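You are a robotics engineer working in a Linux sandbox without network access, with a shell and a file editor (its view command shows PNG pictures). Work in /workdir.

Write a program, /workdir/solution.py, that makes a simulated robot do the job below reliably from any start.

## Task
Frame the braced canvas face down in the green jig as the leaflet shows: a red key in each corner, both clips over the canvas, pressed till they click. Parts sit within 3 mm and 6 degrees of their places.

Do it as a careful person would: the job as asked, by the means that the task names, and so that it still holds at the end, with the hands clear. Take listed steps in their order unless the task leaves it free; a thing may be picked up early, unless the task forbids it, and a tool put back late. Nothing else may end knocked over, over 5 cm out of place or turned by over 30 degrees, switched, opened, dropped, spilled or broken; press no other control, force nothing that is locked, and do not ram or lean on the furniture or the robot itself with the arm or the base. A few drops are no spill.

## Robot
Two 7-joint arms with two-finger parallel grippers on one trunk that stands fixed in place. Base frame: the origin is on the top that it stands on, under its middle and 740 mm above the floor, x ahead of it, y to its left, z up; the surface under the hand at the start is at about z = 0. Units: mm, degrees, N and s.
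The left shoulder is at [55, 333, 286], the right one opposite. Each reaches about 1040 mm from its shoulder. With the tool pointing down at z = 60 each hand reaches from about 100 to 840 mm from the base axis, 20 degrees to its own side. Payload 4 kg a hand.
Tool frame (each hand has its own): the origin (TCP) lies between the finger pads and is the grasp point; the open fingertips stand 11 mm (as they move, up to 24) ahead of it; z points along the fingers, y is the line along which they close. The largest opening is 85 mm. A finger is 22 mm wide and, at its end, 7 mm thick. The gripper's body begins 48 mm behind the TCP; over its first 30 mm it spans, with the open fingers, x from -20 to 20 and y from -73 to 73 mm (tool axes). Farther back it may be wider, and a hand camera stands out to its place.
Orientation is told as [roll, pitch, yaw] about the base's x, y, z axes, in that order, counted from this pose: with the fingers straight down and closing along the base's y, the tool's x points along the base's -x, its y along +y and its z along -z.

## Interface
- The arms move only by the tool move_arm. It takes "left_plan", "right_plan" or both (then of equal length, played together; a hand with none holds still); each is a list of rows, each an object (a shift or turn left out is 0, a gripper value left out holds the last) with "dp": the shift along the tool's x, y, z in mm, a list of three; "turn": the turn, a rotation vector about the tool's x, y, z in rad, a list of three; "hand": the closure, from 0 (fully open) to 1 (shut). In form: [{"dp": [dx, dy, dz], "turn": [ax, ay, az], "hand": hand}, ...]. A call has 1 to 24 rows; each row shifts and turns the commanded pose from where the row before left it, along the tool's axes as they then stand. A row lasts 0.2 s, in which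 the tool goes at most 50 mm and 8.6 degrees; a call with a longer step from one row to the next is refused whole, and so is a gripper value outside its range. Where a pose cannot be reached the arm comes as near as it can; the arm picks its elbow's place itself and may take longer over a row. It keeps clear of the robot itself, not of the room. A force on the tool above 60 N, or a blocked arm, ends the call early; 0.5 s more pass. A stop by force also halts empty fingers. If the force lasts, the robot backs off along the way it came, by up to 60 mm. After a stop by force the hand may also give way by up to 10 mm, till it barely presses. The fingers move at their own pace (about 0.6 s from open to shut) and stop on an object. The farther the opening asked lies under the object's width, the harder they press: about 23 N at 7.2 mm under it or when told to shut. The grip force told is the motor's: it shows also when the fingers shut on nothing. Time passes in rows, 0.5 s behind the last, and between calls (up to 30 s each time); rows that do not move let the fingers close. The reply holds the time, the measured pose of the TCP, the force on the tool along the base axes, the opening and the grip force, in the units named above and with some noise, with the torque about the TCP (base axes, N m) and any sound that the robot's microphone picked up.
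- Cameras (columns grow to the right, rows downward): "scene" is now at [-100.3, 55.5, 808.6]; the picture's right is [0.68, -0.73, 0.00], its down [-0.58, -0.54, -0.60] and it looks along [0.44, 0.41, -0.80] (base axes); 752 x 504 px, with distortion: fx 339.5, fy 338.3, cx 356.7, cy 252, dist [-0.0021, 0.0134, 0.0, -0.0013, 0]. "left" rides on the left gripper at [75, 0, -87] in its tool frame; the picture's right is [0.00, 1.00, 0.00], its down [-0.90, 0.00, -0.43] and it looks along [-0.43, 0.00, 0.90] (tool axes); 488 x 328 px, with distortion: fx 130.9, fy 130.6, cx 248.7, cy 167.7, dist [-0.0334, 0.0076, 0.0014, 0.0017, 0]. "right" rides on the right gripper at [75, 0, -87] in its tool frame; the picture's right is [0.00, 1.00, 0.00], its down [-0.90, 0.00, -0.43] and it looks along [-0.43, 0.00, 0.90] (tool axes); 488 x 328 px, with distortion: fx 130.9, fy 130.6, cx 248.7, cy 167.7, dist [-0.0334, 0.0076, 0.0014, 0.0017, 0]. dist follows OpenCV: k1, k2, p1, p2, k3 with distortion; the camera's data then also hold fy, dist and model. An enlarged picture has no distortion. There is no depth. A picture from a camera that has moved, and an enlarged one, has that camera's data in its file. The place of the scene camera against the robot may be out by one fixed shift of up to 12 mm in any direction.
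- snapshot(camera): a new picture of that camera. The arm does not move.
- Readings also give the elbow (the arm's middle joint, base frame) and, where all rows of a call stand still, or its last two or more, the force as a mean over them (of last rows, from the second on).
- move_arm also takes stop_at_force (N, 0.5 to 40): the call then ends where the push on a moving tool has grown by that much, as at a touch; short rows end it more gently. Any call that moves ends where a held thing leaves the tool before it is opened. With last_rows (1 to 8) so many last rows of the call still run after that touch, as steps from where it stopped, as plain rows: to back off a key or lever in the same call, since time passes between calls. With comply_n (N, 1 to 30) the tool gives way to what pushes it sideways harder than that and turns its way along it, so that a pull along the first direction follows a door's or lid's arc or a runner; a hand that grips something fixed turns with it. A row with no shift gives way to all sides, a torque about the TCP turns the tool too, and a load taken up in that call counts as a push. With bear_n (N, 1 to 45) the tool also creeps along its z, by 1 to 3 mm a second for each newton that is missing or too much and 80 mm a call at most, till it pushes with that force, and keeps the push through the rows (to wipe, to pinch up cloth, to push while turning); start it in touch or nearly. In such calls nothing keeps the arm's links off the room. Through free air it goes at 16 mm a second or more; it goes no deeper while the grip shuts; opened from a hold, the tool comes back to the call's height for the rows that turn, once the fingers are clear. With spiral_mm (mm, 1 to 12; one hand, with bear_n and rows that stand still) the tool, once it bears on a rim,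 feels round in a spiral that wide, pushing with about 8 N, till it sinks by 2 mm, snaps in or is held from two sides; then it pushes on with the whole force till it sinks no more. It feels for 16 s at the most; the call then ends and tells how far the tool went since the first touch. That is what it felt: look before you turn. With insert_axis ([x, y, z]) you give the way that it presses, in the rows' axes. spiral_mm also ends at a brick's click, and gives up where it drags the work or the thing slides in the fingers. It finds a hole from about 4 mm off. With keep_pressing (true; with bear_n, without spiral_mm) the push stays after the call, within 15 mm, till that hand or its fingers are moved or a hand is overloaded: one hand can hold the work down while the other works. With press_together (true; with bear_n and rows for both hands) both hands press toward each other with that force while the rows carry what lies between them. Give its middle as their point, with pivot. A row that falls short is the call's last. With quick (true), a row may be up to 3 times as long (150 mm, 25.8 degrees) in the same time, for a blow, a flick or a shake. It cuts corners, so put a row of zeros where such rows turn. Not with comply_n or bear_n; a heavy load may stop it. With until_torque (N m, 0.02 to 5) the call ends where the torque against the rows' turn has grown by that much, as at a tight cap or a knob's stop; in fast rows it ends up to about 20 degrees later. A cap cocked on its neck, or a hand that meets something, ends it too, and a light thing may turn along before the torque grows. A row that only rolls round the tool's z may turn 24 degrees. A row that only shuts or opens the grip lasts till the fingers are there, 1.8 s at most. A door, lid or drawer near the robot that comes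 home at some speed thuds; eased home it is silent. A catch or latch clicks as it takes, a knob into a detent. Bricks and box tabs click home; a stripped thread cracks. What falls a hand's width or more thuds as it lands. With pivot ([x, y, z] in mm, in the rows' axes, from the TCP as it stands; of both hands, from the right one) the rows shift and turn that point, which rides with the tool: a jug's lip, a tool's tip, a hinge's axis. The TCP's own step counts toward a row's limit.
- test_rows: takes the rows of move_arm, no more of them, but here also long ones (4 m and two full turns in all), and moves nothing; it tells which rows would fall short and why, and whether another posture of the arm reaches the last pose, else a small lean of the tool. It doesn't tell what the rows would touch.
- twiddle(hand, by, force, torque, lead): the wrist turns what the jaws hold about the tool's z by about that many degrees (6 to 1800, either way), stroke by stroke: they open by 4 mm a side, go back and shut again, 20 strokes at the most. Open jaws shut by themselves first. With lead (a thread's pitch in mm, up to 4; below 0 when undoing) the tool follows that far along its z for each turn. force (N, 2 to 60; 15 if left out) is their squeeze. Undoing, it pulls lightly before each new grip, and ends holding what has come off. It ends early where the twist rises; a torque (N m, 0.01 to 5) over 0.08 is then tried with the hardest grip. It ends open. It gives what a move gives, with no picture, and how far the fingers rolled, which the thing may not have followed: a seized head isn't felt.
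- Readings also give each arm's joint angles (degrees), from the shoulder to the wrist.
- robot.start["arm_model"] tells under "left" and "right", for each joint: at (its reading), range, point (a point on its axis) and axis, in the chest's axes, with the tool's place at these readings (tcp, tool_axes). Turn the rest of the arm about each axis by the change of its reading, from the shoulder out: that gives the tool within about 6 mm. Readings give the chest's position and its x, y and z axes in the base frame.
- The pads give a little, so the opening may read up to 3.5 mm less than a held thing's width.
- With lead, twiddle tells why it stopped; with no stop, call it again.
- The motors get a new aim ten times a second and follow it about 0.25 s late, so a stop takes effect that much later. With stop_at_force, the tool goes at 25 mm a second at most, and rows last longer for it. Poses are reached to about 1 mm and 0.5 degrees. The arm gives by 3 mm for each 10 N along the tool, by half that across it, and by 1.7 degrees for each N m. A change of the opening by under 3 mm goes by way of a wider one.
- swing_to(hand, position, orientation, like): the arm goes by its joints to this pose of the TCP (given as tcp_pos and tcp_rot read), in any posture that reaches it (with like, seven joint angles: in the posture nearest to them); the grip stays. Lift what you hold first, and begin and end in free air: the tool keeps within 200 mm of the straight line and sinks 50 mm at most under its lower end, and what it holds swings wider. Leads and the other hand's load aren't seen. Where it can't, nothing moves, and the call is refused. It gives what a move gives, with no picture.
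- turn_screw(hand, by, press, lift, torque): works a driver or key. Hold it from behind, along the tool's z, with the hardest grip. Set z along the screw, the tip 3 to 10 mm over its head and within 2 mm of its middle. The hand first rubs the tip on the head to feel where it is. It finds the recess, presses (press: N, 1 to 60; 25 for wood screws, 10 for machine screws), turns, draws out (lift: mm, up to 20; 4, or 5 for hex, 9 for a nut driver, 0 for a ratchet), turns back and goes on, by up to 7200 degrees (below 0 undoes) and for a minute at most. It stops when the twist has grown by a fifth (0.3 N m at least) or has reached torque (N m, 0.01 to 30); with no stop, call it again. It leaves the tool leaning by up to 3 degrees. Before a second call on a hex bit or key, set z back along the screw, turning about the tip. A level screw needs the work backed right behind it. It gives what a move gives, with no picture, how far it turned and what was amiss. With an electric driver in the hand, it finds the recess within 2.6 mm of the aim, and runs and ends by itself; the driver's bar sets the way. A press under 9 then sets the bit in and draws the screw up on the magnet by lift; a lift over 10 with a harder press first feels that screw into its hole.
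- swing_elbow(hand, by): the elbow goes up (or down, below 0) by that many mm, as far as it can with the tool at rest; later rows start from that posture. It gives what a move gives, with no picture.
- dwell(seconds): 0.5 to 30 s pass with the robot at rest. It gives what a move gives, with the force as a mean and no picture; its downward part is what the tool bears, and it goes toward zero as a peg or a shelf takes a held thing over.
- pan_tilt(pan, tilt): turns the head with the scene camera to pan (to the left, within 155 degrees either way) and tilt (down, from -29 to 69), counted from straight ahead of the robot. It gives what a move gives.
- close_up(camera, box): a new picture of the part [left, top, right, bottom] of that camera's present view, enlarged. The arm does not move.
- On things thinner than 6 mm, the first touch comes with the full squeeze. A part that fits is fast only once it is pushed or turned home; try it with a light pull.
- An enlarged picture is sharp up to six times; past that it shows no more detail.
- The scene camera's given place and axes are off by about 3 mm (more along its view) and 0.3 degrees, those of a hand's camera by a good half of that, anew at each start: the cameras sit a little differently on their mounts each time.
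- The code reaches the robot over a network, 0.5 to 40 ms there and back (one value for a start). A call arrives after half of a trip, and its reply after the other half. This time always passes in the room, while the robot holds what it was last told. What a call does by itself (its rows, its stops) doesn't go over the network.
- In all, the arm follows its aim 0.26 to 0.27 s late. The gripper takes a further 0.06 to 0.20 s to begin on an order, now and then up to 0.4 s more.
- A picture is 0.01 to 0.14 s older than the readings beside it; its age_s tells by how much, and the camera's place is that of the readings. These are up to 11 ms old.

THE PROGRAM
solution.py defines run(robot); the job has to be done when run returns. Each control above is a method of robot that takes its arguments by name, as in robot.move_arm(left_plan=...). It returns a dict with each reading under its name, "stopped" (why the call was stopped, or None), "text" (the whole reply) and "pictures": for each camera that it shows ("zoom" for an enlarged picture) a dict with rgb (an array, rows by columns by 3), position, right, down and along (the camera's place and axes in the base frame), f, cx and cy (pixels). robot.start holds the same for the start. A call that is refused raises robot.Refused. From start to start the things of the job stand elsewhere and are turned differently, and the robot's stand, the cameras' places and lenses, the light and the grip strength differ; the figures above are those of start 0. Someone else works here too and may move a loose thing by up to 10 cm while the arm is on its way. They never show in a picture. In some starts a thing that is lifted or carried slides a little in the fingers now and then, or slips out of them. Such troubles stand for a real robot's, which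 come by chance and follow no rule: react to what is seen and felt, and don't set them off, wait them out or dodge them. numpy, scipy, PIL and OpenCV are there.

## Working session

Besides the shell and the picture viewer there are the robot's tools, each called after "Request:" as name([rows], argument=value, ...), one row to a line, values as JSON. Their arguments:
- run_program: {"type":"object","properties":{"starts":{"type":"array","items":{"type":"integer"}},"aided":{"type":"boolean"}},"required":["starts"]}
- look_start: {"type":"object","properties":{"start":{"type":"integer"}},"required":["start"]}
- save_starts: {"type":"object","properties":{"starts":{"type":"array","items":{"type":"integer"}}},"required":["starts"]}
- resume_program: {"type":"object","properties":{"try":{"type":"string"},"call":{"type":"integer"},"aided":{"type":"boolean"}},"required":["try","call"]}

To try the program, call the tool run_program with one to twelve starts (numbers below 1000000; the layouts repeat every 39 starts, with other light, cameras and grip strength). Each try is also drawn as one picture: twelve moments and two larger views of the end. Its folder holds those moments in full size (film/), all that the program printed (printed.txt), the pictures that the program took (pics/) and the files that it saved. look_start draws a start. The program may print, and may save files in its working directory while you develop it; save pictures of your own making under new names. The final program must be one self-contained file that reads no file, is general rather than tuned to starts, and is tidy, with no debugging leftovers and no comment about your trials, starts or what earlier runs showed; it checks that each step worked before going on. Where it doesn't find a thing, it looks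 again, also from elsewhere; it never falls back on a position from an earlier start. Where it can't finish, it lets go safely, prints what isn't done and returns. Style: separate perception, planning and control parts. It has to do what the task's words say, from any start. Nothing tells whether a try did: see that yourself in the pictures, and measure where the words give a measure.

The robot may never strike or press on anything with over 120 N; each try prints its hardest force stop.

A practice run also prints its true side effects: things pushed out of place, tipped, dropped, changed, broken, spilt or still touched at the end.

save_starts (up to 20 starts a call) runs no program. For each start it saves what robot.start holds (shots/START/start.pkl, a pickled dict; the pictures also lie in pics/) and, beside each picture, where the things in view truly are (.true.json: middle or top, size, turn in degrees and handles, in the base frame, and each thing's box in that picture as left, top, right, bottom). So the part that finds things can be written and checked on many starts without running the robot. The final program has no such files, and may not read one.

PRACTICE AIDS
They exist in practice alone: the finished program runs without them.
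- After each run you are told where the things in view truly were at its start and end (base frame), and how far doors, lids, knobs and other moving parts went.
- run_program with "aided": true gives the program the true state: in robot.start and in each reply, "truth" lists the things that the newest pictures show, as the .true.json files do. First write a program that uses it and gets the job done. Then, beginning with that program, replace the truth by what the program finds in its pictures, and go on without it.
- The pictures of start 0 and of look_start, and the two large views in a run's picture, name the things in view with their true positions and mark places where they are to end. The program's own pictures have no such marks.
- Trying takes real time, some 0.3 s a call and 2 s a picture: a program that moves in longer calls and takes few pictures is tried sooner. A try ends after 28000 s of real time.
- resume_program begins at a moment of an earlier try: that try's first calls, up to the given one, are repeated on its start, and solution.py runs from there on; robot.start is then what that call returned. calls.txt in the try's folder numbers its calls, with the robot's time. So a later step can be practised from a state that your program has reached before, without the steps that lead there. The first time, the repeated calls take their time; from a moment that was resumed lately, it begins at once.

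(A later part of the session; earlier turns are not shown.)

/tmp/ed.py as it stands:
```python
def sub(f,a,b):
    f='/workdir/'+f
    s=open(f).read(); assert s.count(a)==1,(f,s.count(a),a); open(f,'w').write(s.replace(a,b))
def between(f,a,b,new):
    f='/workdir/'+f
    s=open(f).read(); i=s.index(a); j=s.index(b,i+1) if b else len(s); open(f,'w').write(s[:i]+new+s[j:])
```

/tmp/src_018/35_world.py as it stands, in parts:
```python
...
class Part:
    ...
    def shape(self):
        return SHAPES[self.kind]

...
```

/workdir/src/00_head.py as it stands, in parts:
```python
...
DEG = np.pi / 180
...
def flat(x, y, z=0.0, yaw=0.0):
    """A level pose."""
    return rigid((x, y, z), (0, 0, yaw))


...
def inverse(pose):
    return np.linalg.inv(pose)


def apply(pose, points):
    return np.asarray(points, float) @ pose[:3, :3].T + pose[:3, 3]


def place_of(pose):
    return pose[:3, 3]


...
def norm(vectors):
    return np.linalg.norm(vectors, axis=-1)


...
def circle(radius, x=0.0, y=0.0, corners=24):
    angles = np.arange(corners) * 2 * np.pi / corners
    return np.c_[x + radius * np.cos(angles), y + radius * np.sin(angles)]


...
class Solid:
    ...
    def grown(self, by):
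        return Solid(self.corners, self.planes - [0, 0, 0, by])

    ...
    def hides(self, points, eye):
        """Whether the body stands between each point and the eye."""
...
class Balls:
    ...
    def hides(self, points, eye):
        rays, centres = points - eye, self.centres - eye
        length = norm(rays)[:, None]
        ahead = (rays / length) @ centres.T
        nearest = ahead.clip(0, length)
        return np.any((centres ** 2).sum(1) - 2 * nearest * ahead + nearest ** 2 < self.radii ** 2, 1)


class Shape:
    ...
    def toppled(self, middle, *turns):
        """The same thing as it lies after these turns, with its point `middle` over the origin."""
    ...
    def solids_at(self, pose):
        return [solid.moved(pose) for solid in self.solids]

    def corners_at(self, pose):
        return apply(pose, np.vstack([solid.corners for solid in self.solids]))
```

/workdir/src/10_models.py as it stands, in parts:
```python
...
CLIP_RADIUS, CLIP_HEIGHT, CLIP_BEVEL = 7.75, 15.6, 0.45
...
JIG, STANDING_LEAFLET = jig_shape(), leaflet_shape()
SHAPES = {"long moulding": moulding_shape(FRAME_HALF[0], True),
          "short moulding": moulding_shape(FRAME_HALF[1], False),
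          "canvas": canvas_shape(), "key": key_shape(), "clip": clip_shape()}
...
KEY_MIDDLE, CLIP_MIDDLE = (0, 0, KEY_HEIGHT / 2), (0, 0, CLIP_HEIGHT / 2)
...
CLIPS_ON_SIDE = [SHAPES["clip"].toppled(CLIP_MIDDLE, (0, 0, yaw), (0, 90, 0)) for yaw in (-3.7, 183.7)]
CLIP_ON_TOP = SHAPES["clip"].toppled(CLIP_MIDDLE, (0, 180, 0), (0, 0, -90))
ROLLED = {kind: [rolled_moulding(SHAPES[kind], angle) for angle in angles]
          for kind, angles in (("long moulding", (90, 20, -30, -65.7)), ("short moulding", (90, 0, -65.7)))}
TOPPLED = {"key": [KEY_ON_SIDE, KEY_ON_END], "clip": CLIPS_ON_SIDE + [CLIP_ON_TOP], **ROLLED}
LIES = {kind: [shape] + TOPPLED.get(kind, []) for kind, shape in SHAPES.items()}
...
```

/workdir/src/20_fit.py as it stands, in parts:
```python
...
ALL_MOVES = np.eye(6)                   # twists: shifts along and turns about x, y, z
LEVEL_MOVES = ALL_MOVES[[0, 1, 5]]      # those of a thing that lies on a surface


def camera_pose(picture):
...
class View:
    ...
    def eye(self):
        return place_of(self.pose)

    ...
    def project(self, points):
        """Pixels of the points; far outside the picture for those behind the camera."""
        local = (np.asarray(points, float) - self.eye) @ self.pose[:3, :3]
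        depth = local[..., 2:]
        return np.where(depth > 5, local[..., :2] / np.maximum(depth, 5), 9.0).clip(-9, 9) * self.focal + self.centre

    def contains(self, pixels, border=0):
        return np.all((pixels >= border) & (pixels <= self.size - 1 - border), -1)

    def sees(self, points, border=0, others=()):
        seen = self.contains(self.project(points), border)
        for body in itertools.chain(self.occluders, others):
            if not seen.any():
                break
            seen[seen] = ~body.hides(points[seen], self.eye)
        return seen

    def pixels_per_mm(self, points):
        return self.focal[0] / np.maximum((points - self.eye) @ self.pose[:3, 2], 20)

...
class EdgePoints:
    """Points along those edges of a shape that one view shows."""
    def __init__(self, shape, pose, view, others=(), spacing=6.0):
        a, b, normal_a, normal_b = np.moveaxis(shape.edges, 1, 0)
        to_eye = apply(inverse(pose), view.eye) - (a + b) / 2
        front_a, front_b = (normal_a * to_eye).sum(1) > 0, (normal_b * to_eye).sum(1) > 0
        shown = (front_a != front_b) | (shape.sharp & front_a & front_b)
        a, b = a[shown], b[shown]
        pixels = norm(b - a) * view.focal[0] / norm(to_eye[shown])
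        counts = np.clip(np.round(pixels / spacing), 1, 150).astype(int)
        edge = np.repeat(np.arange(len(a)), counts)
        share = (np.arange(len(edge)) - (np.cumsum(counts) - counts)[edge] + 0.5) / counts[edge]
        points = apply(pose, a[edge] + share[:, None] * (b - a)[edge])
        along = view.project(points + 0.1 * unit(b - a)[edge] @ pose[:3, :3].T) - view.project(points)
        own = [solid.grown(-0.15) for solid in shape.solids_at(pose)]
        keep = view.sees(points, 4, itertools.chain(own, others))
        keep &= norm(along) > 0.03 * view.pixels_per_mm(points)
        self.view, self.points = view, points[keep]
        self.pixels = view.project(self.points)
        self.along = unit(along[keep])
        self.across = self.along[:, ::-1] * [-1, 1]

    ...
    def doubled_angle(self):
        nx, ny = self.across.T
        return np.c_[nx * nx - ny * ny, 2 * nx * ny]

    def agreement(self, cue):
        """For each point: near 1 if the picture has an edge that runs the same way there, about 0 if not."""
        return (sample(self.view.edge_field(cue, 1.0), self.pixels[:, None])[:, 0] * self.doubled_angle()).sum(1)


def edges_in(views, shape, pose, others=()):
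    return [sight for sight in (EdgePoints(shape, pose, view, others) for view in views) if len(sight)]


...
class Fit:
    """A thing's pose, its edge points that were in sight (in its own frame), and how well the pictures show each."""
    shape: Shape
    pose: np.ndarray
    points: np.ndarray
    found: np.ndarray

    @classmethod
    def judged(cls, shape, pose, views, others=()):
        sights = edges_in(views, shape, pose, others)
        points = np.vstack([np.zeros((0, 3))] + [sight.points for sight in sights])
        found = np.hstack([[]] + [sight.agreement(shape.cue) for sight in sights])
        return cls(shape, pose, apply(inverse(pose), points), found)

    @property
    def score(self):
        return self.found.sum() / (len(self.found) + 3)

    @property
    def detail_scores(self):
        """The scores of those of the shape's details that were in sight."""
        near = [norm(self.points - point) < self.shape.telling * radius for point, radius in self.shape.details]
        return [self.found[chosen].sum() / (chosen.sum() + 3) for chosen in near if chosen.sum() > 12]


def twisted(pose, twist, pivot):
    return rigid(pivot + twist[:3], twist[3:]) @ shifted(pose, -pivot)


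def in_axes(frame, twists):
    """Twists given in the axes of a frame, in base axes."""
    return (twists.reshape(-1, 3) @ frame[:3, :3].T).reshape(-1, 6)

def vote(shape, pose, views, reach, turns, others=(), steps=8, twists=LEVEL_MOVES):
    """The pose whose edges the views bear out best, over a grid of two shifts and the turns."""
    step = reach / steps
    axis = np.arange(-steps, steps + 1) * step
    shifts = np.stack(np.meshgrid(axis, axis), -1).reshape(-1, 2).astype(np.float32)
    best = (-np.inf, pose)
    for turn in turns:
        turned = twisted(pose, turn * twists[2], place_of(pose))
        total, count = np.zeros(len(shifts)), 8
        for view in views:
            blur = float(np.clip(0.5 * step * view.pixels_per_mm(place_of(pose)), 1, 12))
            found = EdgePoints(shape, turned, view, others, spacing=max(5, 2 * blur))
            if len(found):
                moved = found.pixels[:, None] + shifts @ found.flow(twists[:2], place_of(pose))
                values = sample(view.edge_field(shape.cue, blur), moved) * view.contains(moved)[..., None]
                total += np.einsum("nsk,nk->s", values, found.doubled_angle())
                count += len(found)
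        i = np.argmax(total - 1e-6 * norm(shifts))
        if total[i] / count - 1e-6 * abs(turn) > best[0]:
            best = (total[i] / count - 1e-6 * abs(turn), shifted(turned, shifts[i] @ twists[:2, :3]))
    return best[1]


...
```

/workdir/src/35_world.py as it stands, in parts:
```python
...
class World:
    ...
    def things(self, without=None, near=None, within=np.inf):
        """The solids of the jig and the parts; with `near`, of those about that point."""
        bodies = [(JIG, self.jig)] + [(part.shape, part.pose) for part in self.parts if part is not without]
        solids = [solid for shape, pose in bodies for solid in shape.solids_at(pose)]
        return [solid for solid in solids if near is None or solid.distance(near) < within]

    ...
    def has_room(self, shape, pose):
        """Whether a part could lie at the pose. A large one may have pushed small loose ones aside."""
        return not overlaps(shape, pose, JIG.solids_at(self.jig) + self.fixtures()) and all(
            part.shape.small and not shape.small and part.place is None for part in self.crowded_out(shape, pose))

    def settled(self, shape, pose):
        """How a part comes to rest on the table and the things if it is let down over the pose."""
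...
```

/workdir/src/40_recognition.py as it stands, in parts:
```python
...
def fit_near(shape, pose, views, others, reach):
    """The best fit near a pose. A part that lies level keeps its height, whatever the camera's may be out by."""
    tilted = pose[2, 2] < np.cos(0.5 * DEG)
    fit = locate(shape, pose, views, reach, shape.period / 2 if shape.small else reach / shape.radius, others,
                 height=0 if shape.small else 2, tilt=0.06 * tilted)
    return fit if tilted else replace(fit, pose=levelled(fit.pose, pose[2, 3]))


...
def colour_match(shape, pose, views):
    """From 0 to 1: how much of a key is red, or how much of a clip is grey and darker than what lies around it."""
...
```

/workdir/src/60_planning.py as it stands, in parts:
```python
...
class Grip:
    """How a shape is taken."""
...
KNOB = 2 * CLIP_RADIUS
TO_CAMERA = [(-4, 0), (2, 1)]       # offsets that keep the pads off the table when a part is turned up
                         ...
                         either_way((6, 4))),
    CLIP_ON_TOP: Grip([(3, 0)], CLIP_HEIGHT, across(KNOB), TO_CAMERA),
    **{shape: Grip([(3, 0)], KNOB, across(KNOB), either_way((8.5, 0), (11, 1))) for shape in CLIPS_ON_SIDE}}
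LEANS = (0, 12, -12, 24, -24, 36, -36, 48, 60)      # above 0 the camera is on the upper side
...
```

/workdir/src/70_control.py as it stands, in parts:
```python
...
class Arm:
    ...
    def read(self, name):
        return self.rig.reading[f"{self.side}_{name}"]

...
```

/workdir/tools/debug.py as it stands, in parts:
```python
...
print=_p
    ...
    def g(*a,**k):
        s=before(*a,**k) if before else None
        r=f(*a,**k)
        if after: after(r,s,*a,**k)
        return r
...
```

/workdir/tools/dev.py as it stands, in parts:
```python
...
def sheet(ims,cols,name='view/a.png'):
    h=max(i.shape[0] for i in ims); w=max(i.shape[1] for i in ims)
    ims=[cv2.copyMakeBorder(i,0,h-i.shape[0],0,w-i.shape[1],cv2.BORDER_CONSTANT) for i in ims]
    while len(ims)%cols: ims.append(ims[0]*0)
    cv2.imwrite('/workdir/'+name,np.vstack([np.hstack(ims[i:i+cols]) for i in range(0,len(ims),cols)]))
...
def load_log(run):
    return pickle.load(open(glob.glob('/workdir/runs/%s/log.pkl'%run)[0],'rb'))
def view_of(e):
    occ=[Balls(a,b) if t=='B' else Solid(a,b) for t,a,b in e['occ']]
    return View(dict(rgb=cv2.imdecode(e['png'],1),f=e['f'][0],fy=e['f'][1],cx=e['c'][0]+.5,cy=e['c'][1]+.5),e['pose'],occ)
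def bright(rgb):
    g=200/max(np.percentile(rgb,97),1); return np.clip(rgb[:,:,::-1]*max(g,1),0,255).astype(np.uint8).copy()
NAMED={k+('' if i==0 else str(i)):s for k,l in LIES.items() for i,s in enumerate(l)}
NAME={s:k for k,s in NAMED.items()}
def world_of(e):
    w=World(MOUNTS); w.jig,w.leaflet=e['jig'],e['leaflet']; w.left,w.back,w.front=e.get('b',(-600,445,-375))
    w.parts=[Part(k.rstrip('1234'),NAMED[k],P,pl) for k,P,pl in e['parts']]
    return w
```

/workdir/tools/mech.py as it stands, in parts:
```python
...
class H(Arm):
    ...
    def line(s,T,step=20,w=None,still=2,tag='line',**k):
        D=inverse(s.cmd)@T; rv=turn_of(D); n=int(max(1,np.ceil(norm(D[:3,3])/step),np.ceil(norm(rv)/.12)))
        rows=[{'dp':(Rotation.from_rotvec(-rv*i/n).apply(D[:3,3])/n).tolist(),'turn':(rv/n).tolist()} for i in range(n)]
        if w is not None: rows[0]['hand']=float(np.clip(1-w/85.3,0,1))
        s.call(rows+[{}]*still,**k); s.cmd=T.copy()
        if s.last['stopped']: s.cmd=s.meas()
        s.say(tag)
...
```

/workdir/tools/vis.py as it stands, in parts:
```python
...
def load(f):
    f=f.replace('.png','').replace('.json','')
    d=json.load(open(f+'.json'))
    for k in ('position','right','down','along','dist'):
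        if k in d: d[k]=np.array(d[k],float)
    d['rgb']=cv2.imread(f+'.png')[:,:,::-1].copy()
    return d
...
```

View /workdir/view/a.png

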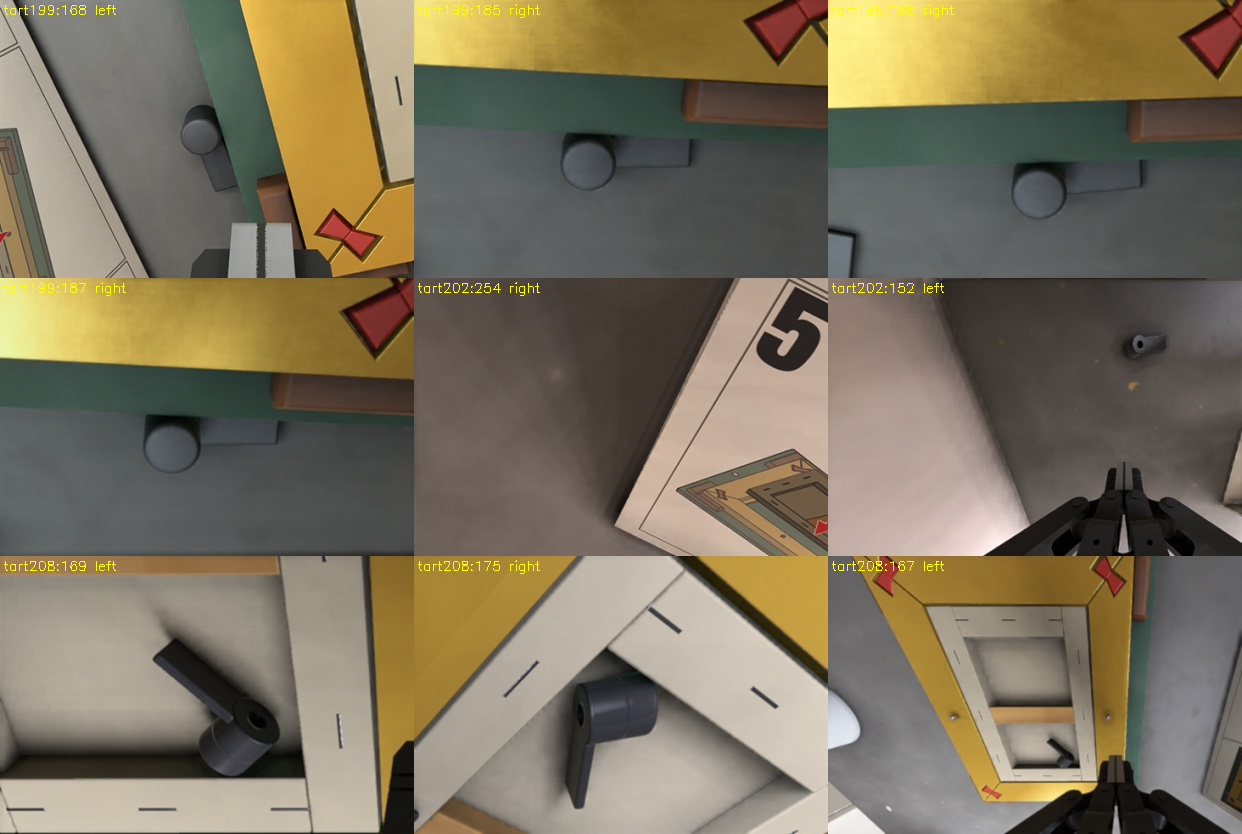

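```bash
cd /workdir; cp -r src /tmp/src_033; python3 - <<'EOF'
exec(open('/tmp/ed.py').read())
sub('src/20_fit.py','''        own = [solid.grown(-0.15) for solid in shape.solids_at(pose)]
        keep = view.sees(points, 4, itertools.chain(own, others))
        keep &= norm(along) > 0.03 * view.pixels_per_mm(points)
        self.view, self.points = view, points[keep]
''','''        keep = view.contains(view.project(points), 4) & (norm(along) > 0.03 * view.pixels_per_mm(points))
        for solid in shape.solids_at(pose):
            keep[keep] = ~solid.grown(-0.15).hides(points[keep], view.eye)
        exposed = keep.sum()
        keep[keep] = view.sees(points[keep], 4, others)
        self.view, self.points = view, points[keep]
        self.hidden = exposed - keep.sum()      # how many more points there are behind other things
''')
sub('src/20_fit.py','''    points: np.ndarray
    found: np.ndarray

    @classmethod
    def judged(cls, shape, pose, views, others=()):
        sights = edges_in(views, shape, pose, others)
        points = np.vstack([np.zeros((0, 3))] + [sight.points for sight in sights])
        found = np.hstack([[]] + [sight.agreement(shape.cue) for sight in sights])
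        return cls(shape, pose, apply(inverse(pose), points), found)

    @property
    def score(self):
        return self.found.sum() / (len(self.found) + 3)
''','''    points: np.ndarray
    found: np.ndarray
    across: np.ndarray      # each point's direction across its edge in the picture
    hidden: int

    @classmethod
    def judged(cls, shape, pose, views, others=()):
        sights = edges_in(views, shape, pose, others)
        points = np.vstack([np.zeros((0, 3))] + [sight.points for sight in sights])
        found = np.hstack([[]] + [sight.agreement(shape.cue) for sight in sights])
        across = np.vstack([np.zeros((0, 2))] + [sight.across for sight in sights])
        return cls(shape, pose, apply(inverse(pose), points), found, across, sum(sight.hidden for sight in sights))

    @property
    def score(self):
        return self.found.sum() / (len(self.found) + 3)

    @property
    def whole_score(self):
        """A score that gains nothing from hiding a part of the shape behind other things."""
        return (self.found.sum() + NO_EVIDENCE * self.hidden) / (len(self.found) + self.hidden + 3)

    @property
    def crosswise_score(self):
        """The score of the edges that run in the worst direction: low if the fit only clings to a straight line."""
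        weights = (self.across @ circle(1, corners=24)[:12].T) ** 4
        return (self.found @ weights / (weights.sum(0) + 2)).min()
''')
sub('src/20_fit.py','''LEVEL_MOVES = ALL_MOVES[[0, 1, 5]]      # those of a thing that lies on a surface
''','''LEVEL_MOVES = ALL_MOVES[[0, 1, 5]]      # those of a thing that lies on a surface
NO_EVIDENCE = 0.3                       # what an edge that is hidden counts for, against 1 for one that is plain
''')
sub('src/20_fit.py','''                total += np.einsum("nsk,nk->s", values, found.doubled_angle())
                count += len(found)
''','''                total += np.einsum("nsk,nk->s", values, found.doubled_angle()) + NO_EVIDENCE * found.hidden
                count += len(found) + found.hidden
''')
sub('src/10_models.py','''CLIP_ON_TOP = SHAPES["clip"].toppled(CLIP_MIDDLE, (0, 180, 0), (0, 0, -90))
''','''CLIPS_ON_TOP = [SHAPES["clip"].toppled(CLIP_MIDDLE, (0, 180, 0), (0, 0, -90), (0, tip, 0)) for tip in (0, 31)]
''')
sub('src/10_models.py','CLIPS_ON_SIDE + [CLIP_ON_TOP]','CLIPS_ON_SIDE + CLIPS_ON_TOP')
sub('src/60_planning.py','''    CLIP_ON_TOP: Grip([(3, 0)], CLIP_HEIGHT, across(KNOB), TO_CAMERA),
''','''    **{shape: Grip([(3, 0)], CLIP_HEIGHT, across(KNOB), TO_CAMERA) for shape in CLIPS_ON_TOP},
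''')
EOF
cat > /tmp/t2.py <<'EOF'
exec(open('/workdir/tools/dev.py').read())
for s in LIES['clip']:
    c=s.corners_at(np.eye(4)); print([ (so.corners.min(0),so.corners.max(0)) for so in s.solids])
import collections
C=collections.Counter()
for st in (196,199,202,205,208):
    L=load_log('033_start%d'%st)['log']; seen=set()
    for i,e in enumerate(L):
        for t in (e['truth'] or {}).get('things',[]) if isinstance(e['truth'],dict) else (e['truth'] or []):
            if ('clip' in t['name'] or 'key' in t['name']) and t['tilt']>3 and t['foot_top_z'][0]<40:
                k=(t['name'][-4:],tuple(np.round(np.array(t['centre'])/6)),)
                if k not in seen: seen.add(k); print(st,i,t['name'][-4:],t['centre'],t['yaw'],t['tilt'],t['foot_top_z'])
EOF
timeout 300 python3 /tmp/t2.py
```

```text
[(array([-7.75, -7.75,  0.  ]), array([ 7.75,  7.75, 15.6 ])), (array([-5.7,  4. ,  0.3]), array([ 5.7, 30.4,  2. ]))]
[(array([-7.8 , -7.73,  0.  ]), array([ 7.8 ,  7.73, 15.47])), (array([-7.5 ,  3.62,  0.08]), array([-5.8 , 30.7 , 13.16]))]
[(array([-7.8 , -7.73,  0.  ]), array([ 7.8 ,  7.73, 15.47])), (array([ -7.5 , -30.7 ,   0.08]), array([-5.8 , -3.62, 13.16]))]
[(array([-7.75, -7.75,  0.  ]), array([ 7.75,  7.75, 15.6 ])), (array([ 4. , -5.7, 13.6]), array([30.4,  5.7, 15.3]))]
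[(array([-10.43,  -7.75,   0.24]), array([10.66,  7.75, 21.36])), (array([ 6.42, -5.7 ,  0.  ]), array([29.92,  5.7 , 15.05]))]
196 82  key [183.0, 132.0, 8.0] 56.0 180 [0.0, 15.0]
196 98  key [460.0, 53.0, 11.0] -67.0 90 [0.0, 22.0]
196 101  key [421.0, 69.0, 11.0] 37.0 90 [0.0, 22.0]
196 131 clip [113.0, 459.0, 7.0] 42.0 90 [-2.0, 17.0]
196 139 clip [204.0, 362.0, 7.0] 28.0 90 [-2.0, 17.0]
196 143 clip [355.0, 84.0, 7.0] 45.0 90 [-2.0, 17.0]
199 83  key [646.0, 482.0, 11.0] -163.0 90 [0.0, 22.0]
199 87  key [524.0, 354.0, 11.0] 135.0 90 [0.0, 22.0]
199 89  key [599.0, 391.0, 8.0] 136.0 180 [0.0, 15.0]
199 94  key [332.0, 82.0, 26.0] 180.0 180 [19.0, 34.0]
199 128 clip [486.0, 148.0, 8.0] 24.0 180 [0.0, 16.0]
199 143 clip [482.0, 137.0, 8.0] 24.0 180 [0.0, 16.0]
199 145 clip [531.0, 346.0, 8.0] 45.0 180 [0.0, 16.0]
199 147 clip [573.0, 392.0, 7.0] 179.0 90 [-2.0, 17.0]
202 76  key [484.0, -75.0, 7.0] 94.0 90 [0.0, 13.0]
202 80  key [216.0, 165.0, 8.0] 90.0 180 [0.0, 15.0]
202 83  key [-49.0, -93.0, 7.0] -50.0 90 [0.0, 13.0]
202 139 clip [29.0, 188.0, 7.0] 1.0 90 [-2.0, 17.0]
202 143 clip [373.0, 115.0, 7.0] -45.0 90 [-2.0, 17.0]
202 149 clip [690.0, 313.0, 5.0] 10.0 152 [-11.0, 21.0]
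205 95  key [465.0, 139.0, 7.0] -147.0 90 [0.0, 13.0]
205 104  key [544.0, 316.0, 7.0] 171.0 90 [0.0, 13.0]
205 139  key [213.0, 107.0, 26.0] 45.0 180 [19.0, 34.0]
205 178 clip [232.0, -16.0, 41.0] -154.0 90 [32.0, 51.0]
205 186 clip [320.0, -25.0, 36.0] 91.0 20 [22.0, 50.0]
208 69  key [294.0, -213.0, 8.0] 120.0 180 [0.0, 15.0]
208 72  key [287.0, -72.0, 19.0] 86.0 90 [12.0, 25.0]
208 76  key [124.0, -137.0, 7.0] 45.0 90 [0.0, 13.0]
208 78  key [635.0, -295.0, 8.0] 90.0 180 [0.0, 15.0]
208 111  key [376.0, -107.0, 26.0] 46.0 180 [19.0, 34.0]
208 137 clip [272.0, 33.0, 35.0] -85.0 18 [22.0, 49.0]
208 164 clip [312.0, -49.0, 29.0] 134.0 90 [20.0, 38.0]
```

```bash
cd /workdir; sed -i 's/for tip in (0, 31)/for tip in (0, 28)/' src/10_models.py; cat > tools/recs.py <<'EOF'
# recs.py out.pkl run... : re-run recognition on the logged close looks at small parts, label by truth
exec(open('/workdir/tools/dev.py').read())
def things(e):
    t=e['truth'] or []
    return t.get('things',[]) if isinstance(t,dict) else t
def box_centre(fit):
    s=fit.shape.solids
    if fit.shape.cue=='red': return apply(fit.pose,fit.shape.corners_at(np.eye(4)).mean(0))
    return apply(fit.pose,s[0].corners.mean(0)*0.35+s[1].corners.mean(0)*0.65)
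out=[]
for run in sys.argv[2:]:
    L=load_log(run)['log']
    for m in re.finditer(r'rec (clip|key)(\d?) (OK|NO) \((\S+) (\S+) (\S+)\|(\S+?)( t\d+)?\) d.* (\S+):.*\[(\d+)\]',open('/workdir/runs/%s/trace.txt'%run).read()):
        kind,i=m.group(1),int(m.group(10)); e=L[i]; v=view_of(e); w=world_of(e)
        pose=flat(*map(float,m.group(4,5,6)),float(m.group(7))*DEG); sh=NAMED[kind+m.group(2)]
        itself=[p for p in w.parts if p.kind==kind and norm(p.pose[:2,3]-pose[:2,3])<14]
        if itself and itself[0].place is not None and kind=='clip' and abs(pose[2,3]-34)<.1: continue
        w.parts=[p for p in w.parts if p not in itself or p.place is not None]
        if pose[2,3]: pose=w.settled(sh,pose)
        others=w.things(near=place_of(pose),within=70)
        fits=[fit_near(s,pose,[v],others,8) for s in LIES[kind]]
        f=max(fits,key=lambda f:f.whole_score); c=box_centre(f)
        near=[t for t in things(e) if kind in t['name'] and norm(np.array(t['centre'][:2])-c[:2])<16]
        r=dict(run=run,i=i,cam=e['cam'],name=NAME[f.shape],true=bool(near),tilt=near[0]['tilt'] if near else None,dist=norm(np.array(near[0]['centre'])-c) if near else None,pose=f.pose,start=pose,
               score=f.score,whole=f.whole_score,cross=f.crosswise_score if len(f.found) else 0,col=colour_match(f.shape,f.pose,[v]),n=len(f.found),hid=f.hidden,alts=[round(g.whole_score,2) for g in fits],old=m.group(9),room=w.has_room(f.shape,f.pose))
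        out.append(r)
pickle.dump(out,open(sys.argv[1],'wb'))
EOF
(timeout 560 python3 tools/recs.py /tmp/r1.pkl 033_start196 033_start199 033_start208 & timeout 560 python3 tools/recs.py /tmp/r2.pkl 033_start202 033_start205; wait)
cat > /tmp/t3.py <<'EOF'
import pickle,sys,numpy as np
R=sum([pickle.load(open(f,'rb')) for f in sys.argv[1:]],[])
def show(r): print(r['run'][-3:],r['i'],r['cam'][0],r['name'],'T' if r['true'] else 'F',r['tilt'],'d%.0f'%r['dist'] if r['true'] else '','z%.0f'%r['pose'][2,3],'s%.2f w%.2f x%.2f c%.2f n%d h%d'%tuple(r[k] for k in('score','whole','cross','col','n','hid')),r['alts'] if r['true'] else '','' if r['room'] else 'noroom')
for kind in('clip','key'):
    T=[r for r in R if r['true'] and r['name'].startswith(kind)]; F=[r for r in R if not r['true'] and r['name'].startswith(kind)]
    print(kind,len(T),len(F))
    for r in sorted(T,key=lambda r:r['whole']+r['cross'])[:16]: show(r)
    print(' false')
    for r in sorted(F,key=lambda r:-r['whole']-r['cross'])[:12]: show(r)
EOF
python3 /tmp/t3.py /tmp/r1.pkl /tmp/r2.pkl
```

```text
clip 96 164
208 139 l clip3 T 18 d12 z19 s0.34 w0.34 x0.13 c0.55 n63 h0 [np.float64(0.26), np.float64(0.33), np.float64(0.31), np.float64(0.34), np.float64(0.3)] 
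202 178 l clip2 T 152 d7 z0 s0.39 w0.39 x0.12 c0.57 n73 h0 [np.float64(0.3), np.float64(0.39), np.float64(0.39), np.float64(0.34), np.float64(0.32)] 
199 162 l clip3 T 0 d4 z0 s0.35 w0.34 x0.18 c0.93 n70 h11 [np.float64(0.31), np.float64(0.31), np.float64(0.31), np.float64(0.34), np.float64(0.26)] 
199 140 s clip3 T 180 d4 z0 s0.35 w0.35 x0.18 c0.87 n67 h0 [np.float64(0.34), np.float64(0.26), np.float64(0.24), np.float64(0.35), np.float64(0.24)] 
208 140 l clip4 T 18 d9 z19 s0.40 w0.39 x0.25 c0.94 n81 h11 [np.float64(0.32), np.float64(0.31), np.float64(0.23), np.float64(0.32), np.float64(0.39)] 
208 148 l clip4 T 18 d9 z19 s0.43 w0.42 x0.34 c0.85 n76 h9 [np.float64(0.33), np.float64(0.36), np.float64(0.4), np.float64(0.35), np.float64(0.42)] 
202 204 r clip1 T 0 d6 z0 s0.50 w0.50 x0.32 c1.00 n57 h0 [np.float64(0.33), np.float64(0.5), np.float64(0.46), np.float64(0.39), np.float64(0.31)] 
202 161 s clip4 T 152 d10 z0 s0.49 w0.49 x0.33 c0.63 n61 h0 [np.float64(0.21), np.float64(0.44), np.float64(0.36), np.float64(0.34), np.float64(0.49)] 
196 141 r clip1 T 90 d3 z0 s0.51 w0.48 x0.44 c0.90 n87 h13 [np.float64(0.35), np.float64(0.48), np.float64(0.37), np.float64(0.36), np.float64(0.36)] 
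208 153 l clip4 T 18 d8 z19 s0.57 w0.57 x0.37 c0.94 n74 h1 [np.float64(0.54), np.float64(0.37), np.float64(0.35), np.float64(0.46), np.float64(0.57)] noroom
202 177 l clip4 T 152 d3 z0 s0.59 w0.59 x0.39 c0.20 n71 h0 [np.float64(0.54), np.float64(0.39), np.float64(0.44), np.float64(0.5), np.float64(0.59)] 
205 173 l clip T 0 d4 z0 s0.58 w0.58 x0.41 c0.97 n94 h0 [np.float64(0.58), np.float64(0.31), np.float64(0.36), np.float64(0.54), np.float64(0.5)] 
196 140 l clip1 T 90 d4 z0 s0.64 w0.54 x0.45 c0.94 n54 h25 [np.float64(0.32), np.float64(0.54), np.float64(0.43), np.float64(0.31), np.float64(0.45)] 
199 142 r clip3 T 180 d3 z0 s0.62 w0.62 x0.38 c0.21 n88 h0 [np.float64(0.61), np.float64(0.38), np.float64(0.4), np.float64(0.62), np.float64(0.51)] 
205 188 r clip3 T 20 d2 z31 s0.52 w0.52 x0.48 c0.69 n90 h1 [np.float64(0.44), np.float64(0.37), np.float64(0.44), np.float64(0.52), np.float64(0.38)] 
205 15 s clip T 0 d4 z0 s0.58 w0.58 x0.42 c0.93 n91 h0 [np.float64(0.58), np.float64(0.38), np.float64(0.37), np.float64(0.44), np.float64(0.38)] 
 false
199 132 l clip3 F None  z25 s0.60 w0.56 x0.46 c0.39 n50 h9  
196 205 r clip3 F None  z24 s0.61 w0.61 x0.41 c0.05 n94 h0  
199 175 r clip3 F None  z25 s0.57 w0.53 x0.41 c0.40 n51 h9  
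196 224 s clip1 F None  z33 s0.54 w0.54 x0.36 c0.32 n63 h0  
196 218 s clip1 F None  z33 s0.53 w0.53 x0.35 c0.33 n63 h0  
196 170 s clip1 F None  z33 s0.56 w0.56 x0.33 c0.34 n63 h0  
196 163 s clip1 F None  z33 s0.55 w0.55 x0.31 c0.33 n63 h0  
199 138 s clip2 F None  z20 s0.70 w0.70 x0.15 c0.00 n77 h0  noroom
199 171 r clip2 F None  z12 s0.53 w0.53 x0.32 c0.77 n83 h0  noroom
205 189 r clip4 F None  z23 s0.48 w0.41 x0.43 c0.68 n42 h28  noroom
208 145 l clip F None  z27 s0.50 w0.49 x0.35 c0.05 n102 h6  
196 154 l clip1 F None  z33 s0.47 w0.45 x0.39 c0.51 n82 h9  
key 81 9
205 100 l key1 T 0 d4 z0 s0.65 w0.39 x0.00 c0.67 n10 h40 [np.float64(0.31), np.float64(0.39), np.float64(0.35)] 
208 79 l key T 180 d1 z0 s0.81 w0.50 x0.30 c0.94 n16 h30 [np.float64(0.5), np.float64(0.39), np.float64(0.29)] 
199 90 l key T 180 d1 z0 s0.71 w0.43 x0.47 c0.92 n17 h46 [np.float64(0.43), np.float64(0.36), np.float64(0.38)] 
205 11 s key T 0 d2 z0 s0.68 w0.68 x0.58 c0.97 n39 h0 [np.float64(0.68), np.float64(0.4), np.float64(0.34)] 
208 74 l key1 T 90 d1 z12 s0.73 w0.68 x0.60 c0.97 n55 h7 [np.float64(0.28), np.float64(0.68), np.float64(0.66)] 
199 85 l key2 T 90 d0 z0 s0.69 w0.69 x0.60 c0.97 n68 h0 [np.float64(0.31), np.float64(0.43), np.float64(0.69)] 
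196 100 l key2 T 90 d0 z0 s0.70 w0.70 x0.64 c0.97 n53 h0 [np.float64(0.28), np.float64(0.26), np.float64(0.7)] 
196 101 l key2 T 90 d1 z0 s0.70 w0.70 x0.65 c0.97 n67 h0 [np.float64(0.25), np.float64(0.4), np.float64(0.7)] 
196 13 s key T 0 d6 z0 s0.73 w0.73 x0.63 c0.97 n34 h0 [np.float64(0.73), np.float64(0.39), np.float64(0.25)] 
199 87 l key2 T 90 d1 z0 s0.74 w0.74 x0.63 c0.97 n68 h0 [np.float64(0.3), np.float64(0.41), np.float64(0.74)] 
208 73 l key1 T 90 d1 z12 s0.81 w0.75 x0.63 c0.97 n49 h7 [np.float64(0.29), np.float64(0.75), np.float64(0.49)] 
202 100 l key T 0 d1 z0 s0.74 w0.74 x0.65 c0.97 n48 h0 [np.float64(0.74), np.float64(0.42), np.float64(0.19)] 
196 99 l key2 T 90 d1 z0 s0.76 w0.76 x0.63 c0.97 n31 h0 [np.float64(0.21), np.float64(0.39), np.float64(0.76)] 
205 10 s key T 0 d2 z0 s0.74 w0.74 x0.67 c0.97 n43 h0 [np.float64(0.74), np.float64(0.38), np.float64(0.23)] 
208 116 r key T 0 d1 z0 s0.75 w0.75 x0.67 c0.97 n73 h0 [np.float64(0.75), np.float64(0.35), np.float64(0.26)] 
196 11 s key T 0 d7 z0 s0.76 w0.76 x0.67 c0.97 n34 h0 [np.float64(0.76), np.float64(0.38), np.float64(0.29)] 
 false
205 132 l key F None  z0 s0.83 w0.83 x0.77 c0.97 n60 h0  
205 136 r key F None  z0 s0.73 w0.73 x0.64 c0.97 n58 h0  
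205 131 l key F None  z0 s0.76 w0.45 x0.23 c0.92 n14 h34  
202 91 s key F None  z25 s0.49 w0.49 x0.12 c0.58 n45 h0  
202 86 l key1 F None  z25 s0.39 w0.39 x0.18 c0.70 n44 h0  
202 92 s key F None  z25 s0.46 w0.46 x0.11 c0.64 n46 h0  
202 89 s key1 F None  z25 s0.27 w0.27 x0.21 c0.33 n34 h4  
202 90 s key1 F None  z25 s0.28 w0.28 x0.14 c0.64 n38 h0  
202 114 r key F None  z0 s0.00 w0.05 x0.00 c0.00 n50 h9  noroom
```

```bash
cd /workdir; cat > tools/showrec.py <<'EOF'
# showrec.py cols run:idx ... (from /tmp/r*.pkl): best fit overlaid, green = agrees
exec(open('/workdir/tools/dev.py').read())
R=sum([pickle.load(open(f,'rb')) for f in glob.glob('/tmp/r?.pkl')],[]); ims=[]; logs={}
for a in sys.argv[2:]:
    run,ix=a.split(':')
    for i in map(int,ix.split(',')):
        r=[r for r in R if r['run'].endswith(run) and r['i']==i][0]
        e=logs.setdefault(r['run'],None) or logs.__setitem__(r['run'],load_log(r['run'])['log']); e=logs[r['run']][i]; v=view_of(e); w=world_of(e)
        sh=NAMED[r['name']]; s=EdgePoints(sh,r['pose'],v,JIG.solids_at(w.jig)); g=s.agreement(sh.cue)
        c=s.pixels.mean(0); h=max(np.ptp(s.pixels,axis=0).max()*0.75,60); k=300/(2*h)
        M=np.array([[k,0,150-k*c[0]],[0,k,150-k*c[1]]]); im=cv2.warpAffine(bright(v.rgb),M,(300,300),flags=cv2.INTER_CUBIC)
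        for p,q in zip(s.pixels,g): cv2.circle(im,tuple(np.round(M@np.r_[p,1]).astype(int).tolist()),1,(0,255,0) if q>0.5 else (0,255,255) if q>0.25 else (0,0,255),-1)
        cv2.putText(im,'%s:%d %s %s %.2f'%(run,i,e['cam'][0],r['name'],r['whole']),(3,14),0,0.45,(0,255,255),1); ims.append(im)
sheet(ims,int(sys.argv[1]))
EOF
python3 tools/showrec.py 5 208:139,140,148,153,169 202:178,161,177,204 199:162,140,142,132 196:141,140,205,224 205:173,188,15
```

```text
(no output)
```

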